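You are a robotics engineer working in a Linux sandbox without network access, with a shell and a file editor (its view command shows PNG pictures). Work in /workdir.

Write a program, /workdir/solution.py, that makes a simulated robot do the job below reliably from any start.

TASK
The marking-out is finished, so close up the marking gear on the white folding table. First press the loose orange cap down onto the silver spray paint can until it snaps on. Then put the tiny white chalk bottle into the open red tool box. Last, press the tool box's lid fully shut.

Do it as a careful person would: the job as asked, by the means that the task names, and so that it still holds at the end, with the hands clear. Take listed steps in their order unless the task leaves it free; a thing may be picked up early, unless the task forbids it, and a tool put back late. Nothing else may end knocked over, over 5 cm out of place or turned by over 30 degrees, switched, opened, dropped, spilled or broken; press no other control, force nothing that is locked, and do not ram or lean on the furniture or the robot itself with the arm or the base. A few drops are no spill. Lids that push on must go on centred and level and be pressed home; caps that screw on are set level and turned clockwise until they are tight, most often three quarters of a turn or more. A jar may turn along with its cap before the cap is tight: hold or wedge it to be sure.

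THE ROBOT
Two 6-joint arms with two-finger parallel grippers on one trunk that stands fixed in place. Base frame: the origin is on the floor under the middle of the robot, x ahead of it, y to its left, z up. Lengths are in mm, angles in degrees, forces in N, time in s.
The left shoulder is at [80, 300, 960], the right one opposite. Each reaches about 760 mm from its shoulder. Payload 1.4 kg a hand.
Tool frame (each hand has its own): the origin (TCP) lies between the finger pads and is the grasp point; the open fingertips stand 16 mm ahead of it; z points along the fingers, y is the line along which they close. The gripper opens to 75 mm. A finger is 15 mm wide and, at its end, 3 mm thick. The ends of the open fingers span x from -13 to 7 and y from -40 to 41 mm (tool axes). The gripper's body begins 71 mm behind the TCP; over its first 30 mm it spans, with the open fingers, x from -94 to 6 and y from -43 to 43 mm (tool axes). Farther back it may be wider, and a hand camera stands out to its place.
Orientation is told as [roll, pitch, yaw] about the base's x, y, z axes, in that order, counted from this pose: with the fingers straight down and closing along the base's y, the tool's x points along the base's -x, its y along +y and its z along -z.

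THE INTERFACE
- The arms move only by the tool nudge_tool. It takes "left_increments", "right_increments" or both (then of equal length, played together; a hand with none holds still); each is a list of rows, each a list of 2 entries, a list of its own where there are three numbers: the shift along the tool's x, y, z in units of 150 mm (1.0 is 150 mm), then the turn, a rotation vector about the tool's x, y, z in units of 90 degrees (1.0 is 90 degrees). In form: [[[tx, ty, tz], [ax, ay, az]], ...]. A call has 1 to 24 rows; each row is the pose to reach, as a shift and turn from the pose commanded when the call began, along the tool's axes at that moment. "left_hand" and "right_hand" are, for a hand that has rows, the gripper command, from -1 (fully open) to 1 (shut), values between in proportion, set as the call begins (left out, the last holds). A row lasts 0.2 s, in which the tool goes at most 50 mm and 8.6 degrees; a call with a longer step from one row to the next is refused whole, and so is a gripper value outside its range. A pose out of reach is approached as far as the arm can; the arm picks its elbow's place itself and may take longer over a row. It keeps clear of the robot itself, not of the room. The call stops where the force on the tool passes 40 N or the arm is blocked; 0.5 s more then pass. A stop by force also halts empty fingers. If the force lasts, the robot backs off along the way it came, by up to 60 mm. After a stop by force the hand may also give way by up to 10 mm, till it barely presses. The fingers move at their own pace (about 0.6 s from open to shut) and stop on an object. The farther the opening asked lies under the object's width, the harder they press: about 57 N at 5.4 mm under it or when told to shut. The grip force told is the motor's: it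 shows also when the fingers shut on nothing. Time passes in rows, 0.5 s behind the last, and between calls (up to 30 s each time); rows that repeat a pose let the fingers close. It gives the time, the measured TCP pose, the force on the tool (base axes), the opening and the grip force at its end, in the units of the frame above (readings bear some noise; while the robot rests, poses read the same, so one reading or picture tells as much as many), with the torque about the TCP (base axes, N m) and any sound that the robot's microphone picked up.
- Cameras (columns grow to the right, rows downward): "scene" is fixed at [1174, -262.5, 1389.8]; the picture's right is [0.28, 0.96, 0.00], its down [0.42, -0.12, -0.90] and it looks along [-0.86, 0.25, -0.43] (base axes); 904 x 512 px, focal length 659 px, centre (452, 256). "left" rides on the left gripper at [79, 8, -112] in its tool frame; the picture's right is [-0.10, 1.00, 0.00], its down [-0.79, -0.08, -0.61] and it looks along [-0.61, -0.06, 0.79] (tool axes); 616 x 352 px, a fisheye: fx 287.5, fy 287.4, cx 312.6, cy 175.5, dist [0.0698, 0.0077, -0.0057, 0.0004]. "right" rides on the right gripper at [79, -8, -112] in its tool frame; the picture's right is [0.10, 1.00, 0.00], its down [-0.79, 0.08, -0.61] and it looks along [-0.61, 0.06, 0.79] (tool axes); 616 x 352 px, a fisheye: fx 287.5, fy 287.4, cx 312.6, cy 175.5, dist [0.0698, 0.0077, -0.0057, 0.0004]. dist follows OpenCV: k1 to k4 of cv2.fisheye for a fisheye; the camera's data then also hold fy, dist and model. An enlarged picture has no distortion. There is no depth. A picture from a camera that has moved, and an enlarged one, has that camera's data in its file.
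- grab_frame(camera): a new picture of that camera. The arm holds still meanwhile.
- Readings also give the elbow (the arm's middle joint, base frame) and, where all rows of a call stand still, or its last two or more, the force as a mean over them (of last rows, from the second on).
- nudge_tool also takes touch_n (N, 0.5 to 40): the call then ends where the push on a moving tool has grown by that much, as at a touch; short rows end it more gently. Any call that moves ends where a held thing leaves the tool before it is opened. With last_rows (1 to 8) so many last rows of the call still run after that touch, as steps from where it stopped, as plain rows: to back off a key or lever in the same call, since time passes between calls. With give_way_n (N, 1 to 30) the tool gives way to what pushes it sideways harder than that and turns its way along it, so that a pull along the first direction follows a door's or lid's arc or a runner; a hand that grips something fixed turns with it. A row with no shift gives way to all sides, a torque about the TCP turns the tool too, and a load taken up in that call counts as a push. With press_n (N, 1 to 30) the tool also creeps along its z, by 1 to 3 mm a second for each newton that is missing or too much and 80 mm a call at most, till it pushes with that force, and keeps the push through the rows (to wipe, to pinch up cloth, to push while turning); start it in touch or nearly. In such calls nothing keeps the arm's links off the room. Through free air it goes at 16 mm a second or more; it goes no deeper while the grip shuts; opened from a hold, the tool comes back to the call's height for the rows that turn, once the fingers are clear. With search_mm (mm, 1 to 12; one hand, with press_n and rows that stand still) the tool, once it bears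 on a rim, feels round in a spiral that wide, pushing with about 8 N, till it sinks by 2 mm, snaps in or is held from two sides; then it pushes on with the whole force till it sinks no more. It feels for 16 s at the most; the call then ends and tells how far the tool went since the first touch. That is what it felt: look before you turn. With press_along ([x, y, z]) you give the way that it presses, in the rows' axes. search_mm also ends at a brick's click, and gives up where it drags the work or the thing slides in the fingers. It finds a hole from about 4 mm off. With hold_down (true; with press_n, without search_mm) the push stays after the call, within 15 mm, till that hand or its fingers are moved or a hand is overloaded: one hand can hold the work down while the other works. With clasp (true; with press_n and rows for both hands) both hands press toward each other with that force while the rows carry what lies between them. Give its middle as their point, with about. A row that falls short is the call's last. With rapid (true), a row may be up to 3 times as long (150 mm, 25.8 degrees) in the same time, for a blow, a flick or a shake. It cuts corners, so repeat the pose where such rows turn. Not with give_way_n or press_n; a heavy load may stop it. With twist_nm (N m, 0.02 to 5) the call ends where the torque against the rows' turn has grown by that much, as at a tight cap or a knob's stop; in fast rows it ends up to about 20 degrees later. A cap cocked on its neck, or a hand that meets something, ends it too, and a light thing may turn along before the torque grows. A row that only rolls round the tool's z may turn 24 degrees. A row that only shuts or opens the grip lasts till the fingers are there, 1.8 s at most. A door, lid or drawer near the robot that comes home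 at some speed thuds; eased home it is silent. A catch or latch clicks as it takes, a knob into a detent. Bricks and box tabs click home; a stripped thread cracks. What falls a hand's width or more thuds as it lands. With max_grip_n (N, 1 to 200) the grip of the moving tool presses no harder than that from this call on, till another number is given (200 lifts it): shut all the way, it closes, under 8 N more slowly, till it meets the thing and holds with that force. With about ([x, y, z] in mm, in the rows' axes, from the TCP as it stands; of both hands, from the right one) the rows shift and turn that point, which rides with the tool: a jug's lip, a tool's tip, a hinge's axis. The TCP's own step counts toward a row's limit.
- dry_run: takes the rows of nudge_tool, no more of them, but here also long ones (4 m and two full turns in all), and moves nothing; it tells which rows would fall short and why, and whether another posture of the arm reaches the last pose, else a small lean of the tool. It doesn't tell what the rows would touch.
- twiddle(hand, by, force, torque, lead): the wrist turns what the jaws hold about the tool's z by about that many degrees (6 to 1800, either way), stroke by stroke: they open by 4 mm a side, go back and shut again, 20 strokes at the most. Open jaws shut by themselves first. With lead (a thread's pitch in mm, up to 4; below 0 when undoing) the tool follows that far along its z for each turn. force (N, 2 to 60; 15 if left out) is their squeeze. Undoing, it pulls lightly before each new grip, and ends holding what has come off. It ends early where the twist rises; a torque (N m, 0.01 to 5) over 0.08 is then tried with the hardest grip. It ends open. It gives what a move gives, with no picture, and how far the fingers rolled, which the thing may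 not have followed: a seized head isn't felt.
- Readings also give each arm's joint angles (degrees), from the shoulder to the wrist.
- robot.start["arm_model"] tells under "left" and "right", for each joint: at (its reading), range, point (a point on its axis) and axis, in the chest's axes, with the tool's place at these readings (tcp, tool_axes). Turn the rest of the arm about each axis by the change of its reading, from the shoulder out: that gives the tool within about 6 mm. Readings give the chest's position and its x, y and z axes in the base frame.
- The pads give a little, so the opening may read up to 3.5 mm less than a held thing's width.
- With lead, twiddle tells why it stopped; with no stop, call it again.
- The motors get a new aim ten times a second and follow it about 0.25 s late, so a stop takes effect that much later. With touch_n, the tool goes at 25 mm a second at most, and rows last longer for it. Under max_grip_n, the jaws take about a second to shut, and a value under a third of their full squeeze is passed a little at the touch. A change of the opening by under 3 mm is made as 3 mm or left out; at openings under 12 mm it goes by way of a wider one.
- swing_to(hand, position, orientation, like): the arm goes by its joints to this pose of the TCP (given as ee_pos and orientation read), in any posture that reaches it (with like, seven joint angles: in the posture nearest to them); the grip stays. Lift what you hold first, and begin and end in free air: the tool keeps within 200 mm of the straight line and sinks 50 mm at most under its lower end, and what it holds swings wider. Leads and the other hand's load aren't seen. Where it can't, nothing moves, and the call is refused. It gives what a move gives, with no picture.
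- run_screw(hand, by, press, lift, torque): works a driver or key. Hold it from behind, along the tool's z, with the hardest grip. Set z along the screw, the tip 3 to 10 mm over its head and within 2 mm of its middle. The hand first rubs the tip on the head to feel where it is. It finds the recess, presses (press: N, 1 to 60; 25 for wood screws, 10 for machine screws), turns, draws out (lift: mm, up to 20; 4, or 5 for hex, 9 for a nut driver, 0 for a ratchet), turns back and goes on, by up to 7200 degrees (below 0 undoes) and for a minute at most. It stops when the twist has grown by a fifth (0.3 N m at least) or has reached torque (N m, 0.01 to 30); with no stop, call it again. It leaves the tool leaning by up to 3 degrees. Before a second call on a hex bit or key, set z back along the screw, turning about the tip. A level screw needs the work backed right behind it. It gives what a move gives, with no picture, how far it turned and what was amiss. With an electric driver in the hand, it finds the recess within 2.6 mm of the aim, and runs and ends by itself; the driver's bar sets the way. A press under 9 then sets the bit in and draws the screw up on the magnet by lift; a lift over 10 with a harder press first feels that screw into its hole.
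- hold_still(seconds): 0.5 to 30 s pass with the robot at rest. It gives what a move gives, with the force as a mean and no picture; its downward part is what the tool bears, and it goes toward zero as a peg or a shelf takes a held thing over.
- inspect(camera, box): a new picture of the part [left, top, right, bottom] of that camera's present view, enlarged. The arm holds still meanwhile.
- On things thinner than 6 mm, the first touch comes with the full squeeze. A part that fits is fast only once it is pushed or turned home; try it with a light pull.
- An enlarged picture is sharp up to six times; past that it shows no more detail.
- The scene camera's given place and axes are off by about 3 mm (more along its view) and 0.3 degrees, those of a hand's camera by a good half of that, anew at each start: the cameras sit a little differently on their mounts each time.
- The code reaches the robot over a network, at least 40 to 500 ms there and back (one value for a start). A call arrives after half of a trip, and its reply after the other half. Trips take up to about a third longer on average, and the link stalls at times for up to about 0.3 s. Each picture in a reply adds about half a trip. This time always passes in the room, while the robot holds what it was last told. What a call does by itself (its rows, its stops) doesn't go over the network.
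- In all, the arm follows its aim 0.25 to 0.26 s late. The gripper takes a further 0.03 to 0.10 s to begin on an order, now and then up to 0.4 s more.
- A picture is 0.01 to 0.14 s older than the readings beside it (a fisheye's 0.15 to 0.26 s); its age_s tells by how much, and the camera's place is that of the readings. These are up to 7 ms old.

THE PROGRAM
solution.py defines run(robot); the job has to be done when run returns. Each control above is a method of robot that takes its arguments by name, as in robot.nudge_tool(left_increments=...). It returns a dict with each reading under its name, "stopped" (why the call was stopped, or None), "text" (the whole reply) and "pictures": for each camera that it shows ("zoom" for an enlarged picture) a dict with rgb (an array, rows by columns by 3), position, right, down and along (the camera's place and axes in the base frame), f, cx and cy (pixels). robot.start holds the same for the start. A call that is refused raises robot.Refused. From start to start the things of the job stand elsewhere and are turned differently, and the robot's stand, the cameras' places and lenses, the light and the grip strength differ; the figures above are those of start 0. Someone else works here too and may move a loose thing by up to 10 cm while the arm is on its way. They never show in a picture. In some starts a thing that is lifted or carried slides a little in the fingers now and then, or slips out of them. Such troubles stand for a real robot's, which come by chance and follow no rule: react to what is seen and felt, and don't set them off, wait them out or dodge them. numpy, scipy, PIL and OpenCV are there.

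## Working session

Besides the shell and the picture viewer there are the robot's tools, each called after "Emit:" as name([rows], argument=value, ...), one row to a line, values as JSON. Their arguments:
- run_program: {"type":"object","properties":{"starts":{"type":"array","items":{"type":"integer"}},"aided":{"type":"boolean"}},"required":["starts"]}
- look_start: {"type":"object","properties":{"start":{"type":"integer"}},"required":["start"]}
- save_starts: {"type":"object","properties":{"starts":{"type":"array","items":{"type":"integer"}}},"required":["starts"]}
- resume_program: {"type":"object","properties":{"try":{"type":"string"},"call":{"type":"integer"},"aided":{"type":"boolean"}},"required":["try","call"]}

Start 0 reads:
clock: 0.0
left_ee_pos: [397.6, 296.5, 885.9]
left_orientation: [-0.3, -0.2, -0.7]
left_ft_force: [0.3, 0.6, -0.5]
left_ft_torque: [0.01, 0.01, -0.01]
left_grip_width: 74.9
left_finger_force: 0.0
left_joint angles: [0.4, 26.6, 0.0, 93.1, 60.1, 89.7, -0.2]
left_elbow: [198.0, 298.9, 1196.0]
right_ee_pos: [389.6, -223.4, 885.2]
right_orientation: [-0.3, -0.6, 0.1]
right_ft_force: [-0.7, -0.1, 0.2]
right_ft_torque: [0.0, 0.0, -0.01]
right_grip_width: 74.9
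right_finger_force: 0.0
right_joint angles: [11.8, 26.3, 0.0, 93.7, 59.5, 90.4, 11.7]
right_elbow: [193.9, -271.9, 1196.9]
chest position: [-0.0, -0.0, 960.0]
chest axes: [[1.0, 0.0, 0.0], [0.0, 1.0, 0.0], [0.0, 0.0, 1.0]]
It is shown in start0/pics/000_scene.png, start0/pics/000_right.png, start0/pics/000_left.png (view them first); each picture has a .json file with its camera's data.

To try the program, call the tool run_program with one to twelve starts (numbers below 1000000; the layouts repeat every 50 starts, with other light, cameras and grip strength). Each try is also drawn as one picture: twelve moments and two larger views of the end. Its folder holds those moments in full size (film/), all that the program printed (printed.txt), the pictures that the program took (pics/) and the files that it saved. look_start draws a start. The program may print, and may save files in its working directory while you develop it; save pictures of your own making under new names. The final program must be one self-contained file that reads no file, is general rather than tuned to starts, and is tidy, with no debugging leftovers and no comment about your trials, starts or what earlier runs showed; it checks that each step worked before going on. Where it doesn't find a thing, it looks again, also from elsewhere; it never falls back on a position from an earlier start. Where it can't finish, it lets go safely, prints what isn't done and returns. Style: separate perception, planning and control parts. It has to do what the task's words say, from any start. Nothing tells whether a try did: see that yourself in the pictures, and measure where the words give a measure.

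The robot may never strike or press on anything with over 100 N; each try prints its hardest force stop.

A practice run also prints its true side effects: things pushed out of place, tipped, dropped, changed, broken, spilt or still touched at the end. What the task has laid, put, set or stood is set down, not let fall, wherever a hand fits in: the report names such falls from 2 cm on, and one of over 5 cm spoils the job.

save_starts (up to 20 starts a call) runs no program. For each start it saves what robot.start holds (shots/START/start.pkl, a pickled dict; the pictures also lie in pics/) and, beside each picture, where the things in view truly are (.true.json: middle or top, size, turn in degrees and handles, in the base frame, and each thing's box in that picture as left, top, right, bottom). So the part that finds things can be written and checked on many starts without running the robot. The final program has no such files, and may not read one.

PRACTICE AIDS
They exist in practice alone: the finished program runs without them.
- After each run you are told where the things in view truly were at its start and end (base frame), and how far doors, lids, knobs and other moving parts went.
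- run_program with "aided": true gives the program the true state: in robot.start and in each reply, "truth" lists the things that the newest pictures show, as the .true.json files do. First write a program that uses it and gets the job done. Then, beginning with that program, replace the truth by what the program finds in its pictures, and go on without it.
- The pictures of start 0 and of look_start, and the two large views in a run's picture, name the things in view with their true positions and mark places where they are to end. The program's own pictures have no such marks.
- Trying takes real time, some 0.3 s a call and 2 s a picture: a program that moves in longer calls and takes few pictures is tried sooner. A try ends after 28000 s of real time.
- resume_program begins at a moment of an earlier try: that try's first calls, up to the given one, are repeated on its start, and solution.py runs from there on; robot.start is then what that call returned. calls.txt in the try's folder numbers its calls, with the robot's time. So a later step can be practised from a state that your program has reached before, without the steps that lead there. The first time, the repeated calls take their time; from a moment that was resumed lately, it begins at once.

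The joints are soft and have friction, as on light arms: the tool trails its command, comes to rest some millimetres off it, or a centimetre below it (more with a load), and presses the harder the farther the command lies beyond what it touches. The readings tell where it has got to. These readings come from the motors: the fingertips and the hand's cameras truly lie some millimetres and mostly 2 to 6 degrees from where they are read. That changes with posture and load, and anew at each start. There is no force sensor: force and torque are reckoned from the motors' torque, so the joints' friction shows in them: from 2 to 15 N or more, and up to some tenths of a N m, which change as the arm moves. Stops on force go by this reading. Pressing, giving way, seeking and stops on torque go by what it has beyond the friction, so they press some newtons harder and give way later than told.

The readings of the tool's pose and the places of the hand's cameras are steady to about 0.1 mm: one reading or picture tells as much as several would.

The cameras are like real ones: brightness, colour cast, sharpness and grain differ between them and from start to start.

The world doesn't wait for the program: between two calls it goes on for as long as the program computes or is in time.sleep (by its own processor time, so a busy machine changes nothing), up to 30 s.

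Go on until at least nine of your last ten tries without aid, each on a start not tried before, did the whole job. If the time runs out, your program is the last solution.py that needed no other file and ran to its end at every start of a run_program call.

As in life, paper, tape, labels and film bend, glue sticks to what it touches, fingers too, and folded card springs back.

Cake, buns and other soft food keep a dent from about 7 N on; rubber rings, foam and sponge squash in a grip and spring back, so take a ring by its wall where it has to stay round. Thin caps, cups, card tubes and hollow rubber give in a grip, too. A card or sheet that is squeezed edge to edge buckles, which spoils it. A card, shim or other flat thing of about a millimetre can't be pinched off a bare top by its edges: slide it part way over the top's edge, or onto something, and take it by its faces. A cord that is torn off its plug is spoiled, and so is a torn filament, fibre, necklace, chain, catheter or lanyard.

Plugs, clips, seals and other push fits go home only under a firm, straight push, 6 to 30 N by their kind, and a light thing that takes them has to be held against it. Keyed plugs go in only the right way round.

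```bash
cd /workdir && ls -laR . | head -50 && cat start0/pics/*.json && nproc && free -g && python3 -c "import numpy, scipy, cv2, PIL; print(numpy.__version__, scipy.__version__, cv2.__version__, PIL.__version__)"
```

```text
.:
total 16
drwxr-xr-x  4 agent agent 4096 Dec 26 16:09 .
drwxr-xr-x 22 root  root  4096 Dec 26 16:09 ..
drwxr-xr-x  2 agent agent 4096 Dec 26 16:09 pics
drwxr-xr-x  3 agent agent 4096 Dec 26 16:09 start0

./pics:
total 8
drwxr-xr-x 2 agent agent 4096 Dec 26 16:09 .
drwxr-xr-x 4 agent agent 4096 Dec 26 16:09 ..

./start0:
total 12
drwxr-xr-x 3 agent agent 4096 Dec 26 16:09 .
drwxr-xr-x 4 agent agent 4096 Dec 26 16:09 ..
drwxr-xr-x 2 agent agent 4096 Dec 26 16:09 pics

./start0/pics:
total 1164
drwxr-xr-x 2 agent agent   4096 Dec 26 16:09 .
drwxr-xr-x 3 agent agent   4096 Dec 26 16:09 ..
-rw-r--r-- 1 agent agent    272 Jan  1  1970 000_left.json
-rw-r--r-- 1 agent agent 294439 Jan  1  1970 000_left.png
-rw-r--r-- 1 agent agent    270 Jan  1  1970 000_right.json
-rw-r--r-- 1 agent agent 264253 Jan  1  1970 000_right.png
-rw-r--r-- 1 agent agent    193 Jan  1  1970 000_scene.json
-rw-r--r-- 1 agent agent 609301 Jan  1  1970 000_scene.png
{"position": [318.7, 307.1, 996.9], "right": [0.1084, 0.9941, -0.006], "down": [0.7836, -0.0817, 0.6159], "along": [0.6118, -0.0715, -0.7878], "f": 287.5, "cx": 312.6, "cy": 175.5, "fy": 287.4, "dist": [0.0698, 0.0077, -0.0057, 0.0004], "model": "fisheye", "age_s": 0.204}{"position": [309.1, -231.1, 996.7], "right": [-0.0998, 0.9949, -0.0062], "down": [0.78, 0.0822, 0.6202], "along": [0.6176, 0.0571, -0.7844], "f": 287.5, "cx": 312.6, "cy": 175.5, "fy": 287.4, "dist": [0.0698, 0.0077, -0.0057, 0.0004], "model": "fisheye", "age_s": 0.22}{"position": [1174.0, -262.5, 1389.8], "right": [0.2801, 0.96, 0.0], "down": [0.4164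, -0.1215, -0.901], "along": [-0.865, 0.2524, -0.4338], "f": 659.3, "cx": 452.0, "cy": 256.0, "age_s": 0.025}2
               total        used        free      shared  buff/cache   available
Mem:               3           0           3           0           0           3
Swap:              0           0           0
2.3.5 1.16.1 4.12.0 12.3.0
```

View /workdir/start0/pics/000_scene.png

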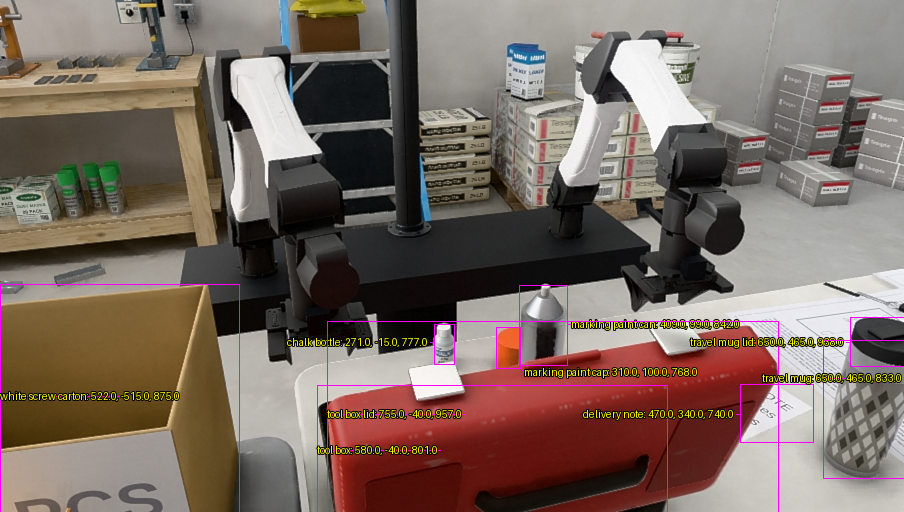

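View /workdir/start0/pics/000_right.png

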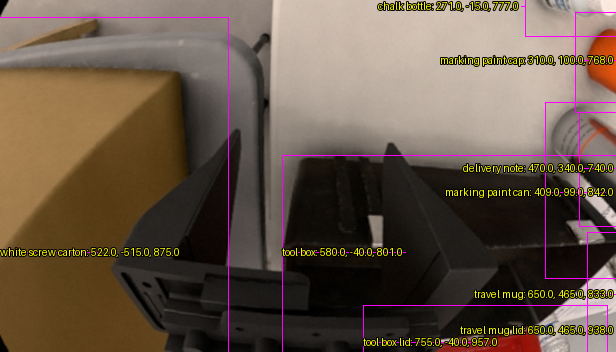

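View /workdir/start0/pics/000_left.png

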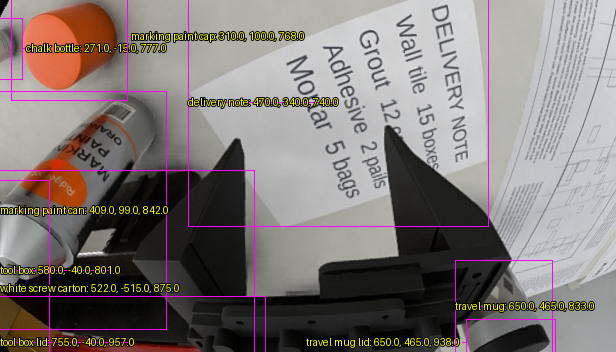

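Emit:
save_starts(starts=[0,1,2,3,4,5,6,7,8,9,10,11,12,13,14,15,16,17,18,19])

```text
shots/0: start.pkl, pics/000_scene.true.json, pics/000_right.true.json, pics/000_left.true.json
shots/1: start.pkl, pics/000_scene.true.json, pics/000_right.true.json, pics/000_left.true.json
shots/2: start.pkl, pics/000_scene.true.json, pics/000_right.true.json, pics/000_left.true.json
shots/3: start.pkl, pics/000_scene.true.json, pics/000_right.true.json, pics/000_left.true.json
shots/4: start.pkl, pics/000_scene.true.json, pics/000_right.true.json, pics/000_left.true.json
shots/5: start.pkl, pics/000_scene.true.json, pics/000_right.true.json, pics/000_left.true.json
shots/6: start.pkl, pics/000_scene.true.json, pics/000_right.true.json, pics/000_left.true.json
shots/7: start.pkl, pics/000_scene.true.json, pics/000_right.true.json, pics/000_left.true.json
shots/8: start.pkl, pics/000_scene.true.json, pics/000_right.true.json, pics/000_left.true.json
shots/9: start.pkl, pics/000_scene.true.json, pics/000_right.true.json, pics/000_left.true.json
shots/10: start.pkl, pics/000_scene.true.json, pics/000_right.true.json, pics/000_left.true.json
shots/11: start.pkl, pics/000_scene.true.json, pics/000_right.true.json, pics/000_left.true.json
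shots/12: start.pkl, pics/000_scene.true.json, pics/000_right.true.json, pics/000_left.true.json
shots/13: start.pkl, pics/000_scene.true.json, pics/000_right.true.json, pics/000_left.true.json
shots/14: start.pkl, pics/000_scene.true.json, pics/000_right.true.json, pics/000_left.true.json
shots/15: start.pkl, pics/000_scene.true.json, pics/000_right.true.json, pics/000_left.true.json
shots/16: start.pkl, pics/000_scene.true.json, pics/000_right.true.json, pics/000_left.true.json
shots/17: start.pkl, pics/000_scene.true.json, pics/000_right.true.json, pics/000_left.true.json
shots/18: start.pkl, pics/000_scene.true.json, pics/000_right.true.json, pics/000_left.true.json
shots/19: start.pkl, pics/000_scene.true.json, pics/000_right.true.json, pics/000_left.true.json
```

Emit:
look_start(start=1)

```text
clock: 0.0
left_ee_pos: [306.1, 302.5, 1032.8]
left_orientation: [0.4, -0.2, 0.0]
left_ft_force: [-0.8, 0.6, 0.3]
left_ft_torque: [-0.01, -0.06, 0.0]
left_grip_width: 75.0
left_finger_force: 0.1
left_joint angles: [-0.3, 4.8, 0.0, 87.4, 87.6, 90.4, -0.3]
left_elbow: [101.9, 300.1, 1222.7]
right_ee_pos: [236.5, -462.4, 1034.3]
right_orientation: [-0.4, 0.1, -0.2]
right_ft_force: [0.3, 0.6, -0.2]
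right_ft_torque: [0.01, 0.01, -0.01]
right_grip_width: 75.0
right_finger_force: 0.0
right_joint angles: [-36.2, 1.4, 0.0, 90.8, 87.7, 90.4, -36.0]
right_elbow: [80.8, -316.0, 1224.1]
chest position: [0.0, 0.0, 960.1]
chest axes: [[1.0, 0.0, 0.0], [0.0, 1.0, 0.0], [0.0, 0.0, 1.0]]
pictures: runs/002_start1/pics/000_scene.png, runs/002_start1/pics/000_right.png, runs/002_start1/pics/000_left.png
```

Emit:
save_starts(starts=[20,21,22,23,24,25,26,27,28,29])

```text
shots/20: start.pkl, pics/000_scene.true.json, pics/000_right.true.json, pics/000_left.true.json
shots/21: start.pkl, pics/000_scene.true.json, pics/000_right.true.json, pics/000_left.true.json
shots/22: start.pkl, pics/000_scene.true.json, pics/000_right.true.json, pics/000_left.true.json
shots/23: start.pkl, pics/000_scene.true.json, pics/000_right.true.json, pics/000_left.true.json
shots/24: start.pkl, pics/000_scene.true.json, pics/000_right.true.json, pics/000_left.true.json
shots/25: start.pkl, pics/000_scene.true.json, pics/000_right.true.json, pics/000_left.true.json
shots/26: start.pkl, pics/000_scene.true.json, pics/000_right.true.json, pics/000_left.true.json
shots/27: start.pkl, pics/000_scene.true.json, pics/000_right.true.json, pics/000_left.true.json
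shots/28: start.pkl, pics/000_scene.true.json, pics/000_right.true.json, pics/000_left.true.json
shots/29: start.pkl, pics/000_scene.true.json, pics/000_right.true.json, pics/000_left.true.json
```

```bash
cd /workdir && ls -R shots/0 runs && cat shots/0/pics/000_scene.true.json && echo && python3 -c "
import pickle
d=pickle.load(open('shots/0/start.pkl','rb'))
for k,v in d.items():
    if k=='pictures':
        for c,p in v.items(): print(c,{a:(b if a!='rgb' else b.shape) for a,b in p.items()})
    else: print(k,repr(v))
"
```

```text
runs:
002_start1

runs/002_start1:
pics

runs/002_start1/pics:
000_left.json
000_left.png
000_right.json
000_right.png
000_scene.json
000_scene.png

shots/0:
pics
start.pkl

shots/0/pics:
000_left.json
000_left.png
000_left.true.json
000_right.json
000_right.png
000_right.true.json
000_scene.json
000_scene.png
000_scene.true.json
{"time_s": 0.0, "things": [{"name": "marking paint can", "centre": [409.0, 99.0, 842.0], "size": [66.0, 66.0, 205.0], "yaw": -130.0, "tilt": 0, "foot_top_z": [740.0, 945.0], "box": [519, 285, 567, 365]}, {"name": "chalk bottle", "centre": [271.0, -15.0, 777.0], "size": [34.0, 34.0, 75.0], "yaw": 60.0, "tilt": 0, "foot_top_z": [740.0, 815.0], "box": [434, 324, 454, 364]}, {"name": "tool box", "centre": [580.0, -40.0, 801.0], "size": [400.0, 208.0, 123.0], "yaw": -90.0, "tilt": 0, "foot_top_z": [740.0, 863.0], "box": [317, 385, 667, 512]}, {"name": "tool box lid", "centre": [755.0, -40.0, 957.0], "handles": [[747.0, -40.0, 1069.0]], "moves": "turns", "axis": [0.0, 1.0, 0.0], "pivot": [686.0, -40.0, 864.0], "now": 105.0, "shut_open": [0.0, 105.0], "box": [327, 321, 778, 512]}, {"name": "delivery note", "centre": [470.0, 340.0, 740.0], "corners": [[544.0, 499.0, 740.0], [338.0, 455.0, 740.0], [396.0, 181.0, 740.0],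 [602.0, 225.0, 740.0]], "top_z": 741.0, "own_corners": [[396.0, 181.0, 740.0], [602.0, 225.0, 740.0], [544.0, 499.0, 740.0], [338.0, 455.0, 740.0]], "lies_open": 1.0, "box": [740, 384, 813, 442]}, {"name": "marking paint cap", "centre": [310.0, 100.0, 768.0], "size": [68.0, 66.0, 57.0], "yaw": 0.0, "tilt": 0, "foot_top_z": [740.0, 797.0], "box": [496, 327, 520, 368]}, {"name": "travel mug lid", "centre": [650.0, 465.0, 938.0], "size": [86.0, 86.0, 26.0], "yaw": 0.0, "tilt": 0, "foot_top_z": [925.0, 951.0], "box": [850, 317, 904, 366]}, {"name": "travel mug", "centre": [650.0, 465.0, 833.0], "size": [84.0, 82.0, 185.0], "yaw": 0.0, "tilt": 0, "foot_top_z": [740.0, 925.0], "box": [823, 340, 904, 478]}, {"name": "white screw carton", "centre": [522.0, -515.0, 875.0], "size": [275.0, 310.0, 270.0], "yaw": -4.0, "tilt": 0, "foot_top_z": [740.0, 1010.0], "box": [0, 284, 239, 512]}]}
stopped None
text 'clock: 0.0\nleft_ee_pos: [397.6, 296.5, 885.9]\nleft_orientation: [-0.3, -0.2, -0.7]\nleft_ft_force: [0.3, 0.6, -0.5]\nleft_ft_torque: [0.01, 0.01, -0.01]\nleft_grip_width: 74.9\nleft_finger_force: 0.0\nleft_joint angles: [0.4, 26.6, 0.0, 93.1, 60.1, 89.7, -0.2]\nleft_elbow: [198.0, 298.9, 1196.0]\nright_ee_pos: [389.6, -223.4, 885.2]\nright_orientation: [-0.3, -0.6, 0.1]\nright_ft_force: [-0.7, -0.1, 0.2]\nright_ft_torque: [0.0, 0.0, -0.01]\nright_grip_width: 74.9\nright_finger_force: 0.0\nright_joint angles: [11.8, 26.3, 0.0, 93.7, 59.5, 90.4, 11.7]\nright_elbow: [193.9, -271.9, 1196.9]\nchest position: [-0.0, -0.0, 960.0]\nchest axes: [[1.0, 0.0, 0.0], [0.0, 1.0, 0.0], [0.0, 0.0, 1.0]]'
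clock 0.0
left_ee_pos [397.6, 296.5, 885.9]
left_orientation [-0.3, -0.2, -0.7]
left_ft_force [0.3, 0.6, -0.5]
left_ft_torque [0.01, 0.01, -0.01]
left_grip_width 74.9
left_finger_force 0.0
left_joint angles [0.4, 26.6, 0.0, 93.1, 60.1, 89.7, -0.2]
left_elbow [198.0, 298.9, 1196.0]
right_ee_pos [389.6, -223.4, 885.2]
right_orientation [-0.3, -0.6, 0.1]
right_ft_force [-0.7, -0.1, 0.2]
right_ft_torque [0.0, 0.0, -0.01]
right_grip_width 74.9
right_finger_force 0.0
right_joint angles [11.8, 26.3, 0.0, 93.7, 59.5, 90.4, 11.7]
right_elbow [193.9, -271.9, 1196.9]
chest position [-0.0, -0.0, 960.0]
chest axes [[1.0, 0.0, 0.0], [0.0, 1.0, 0.0], [0.0, 0.0, 1.0]]
scene {'position': array([1174. , -262.5, 1389.8]), 'right': array([0.2801, 0.96  , 0.    ]), 'down': array([ 0.4164, -0.1215, -0.901 ]), 'along': array([-0.865 ,  0.2524, -0.4338]), 'f': 659.3, 'cx': 452.0, 'cy': 256.0, 'age_s': 0.025, 'rgb': (512, 904, 3)}
right {'position': array([ 309.1, -231.1,  996.7]), 'right': array([-0.0998,  0.9949, -0.0062]), 'down': array([0.78  , 0.0822, 0.6202]), 'along': array([ 0.6176,  0.0571, -0.7844]), 'f': 287.5, 'cx': 312.6, 'cy': 175.5, 'fy': 287.4, 'dist': array([ 0.0698,  0.0077, -0.0057,  0.0004]), 'model': 'fisheye', 'age_s': 0.22, 'rgb': (352, 616, 3)}
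left {'position': array([318.7, 307.1, 996.9]), 'right': array([ 0.1084,  0.9941, -0.006 ]), 'down': array([ 0.7836, -0.0817,  0.6159]), 'along': array([ 0.6118, -0.0715, -0.7878]), 'f': 287.5, 'cx': 312.6, 'cy': 175.5, 'fy': 287.4, 'dist': array([ 0.0698,  0.0077, -0.0057,  0.0004]), 'model': 'fisheye', 'age_s': 0.204, 'rgb': (352, 616, 3)}
arm_model {'left': {'at': [0.45, 26.61, 0.0, 93.1, 60.07, 89.65, -0.22], 'range': [[-148.0, 173.0], [-88.0, 118.0], [0.0, 0.0], [2.0, 175.0], [-88.0, 88.0], [2.0, 178.0], [-118.0, 118.0]], 'point': [[60.0, 300.0, -40.9], [80.0, 299.8, 0.0], [80.0, 299.8, 0.0], [198.3, 298.9, 236.0], [440.8, 297.0, 166.7], [480.5, 296.7, 92.9], [441.2, 296.8, 57.4]], 'axis': [[0.0, 0.0, -1.0], [0.0078, 1.0, 0.0], [0.0, 0.0, 0.0], [0.0078, 1.0, 0.0], [0.0078, 1.0, 0.0], [1.0, -0.0078, 0.0038], [-0.0037, 0.0061, 1.0]], 'slides': [False, False, False, False, False, False, False], 'tcp': [397.7, 296.5, -73.8], 'tool_axes': [[-0.9999, 0.0116, -0.0038], [0.0116, 0.9999, -0.0061], [0.0037, -0.0061, -1.0]]}, 'right': {'at': [11.77, 26.28, 0.0, 93.72, 59.46, 90.4, 11.67], 'range': [[-148.0, 173.0], [-88.0, 118.0], [0.0, 0.0], [2.0, 175.0], [-88.0, 88.0], [2.0, 178.0], [-118.0, 118.0]], 'point': [[60.0, -300.0, -40.9], [79.6, -295.9, 0.0], [79.6, -295.9, 0.0], [194.0, -272.1, 236.7], [431.1, -222.6, 166.2], [470.4, -214.5, 92.5], [432.2, -222.7, 56.9]], 'axis': [[0.0, 0.0, 1.0], [-0.204, 0.979, 0.0], [0.0, 0.0, 0.0], [-0.204, 0.979, 0.0], [-0.204, 0.979, 0.0], [-0.9789, -0.204, -0.0094], [0.0106, -0.0049, -0.9999]], 'slides': [False, False, False, False, False, False, False], 'tcp': [389.5, -223.4, -74.6], 'tool_axes': [[-0.9999, -0.0018, -0.0106], [-0.0018, 1.0, -0.0049], [0.0106, -0.0049, -0.9999]]}}
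```

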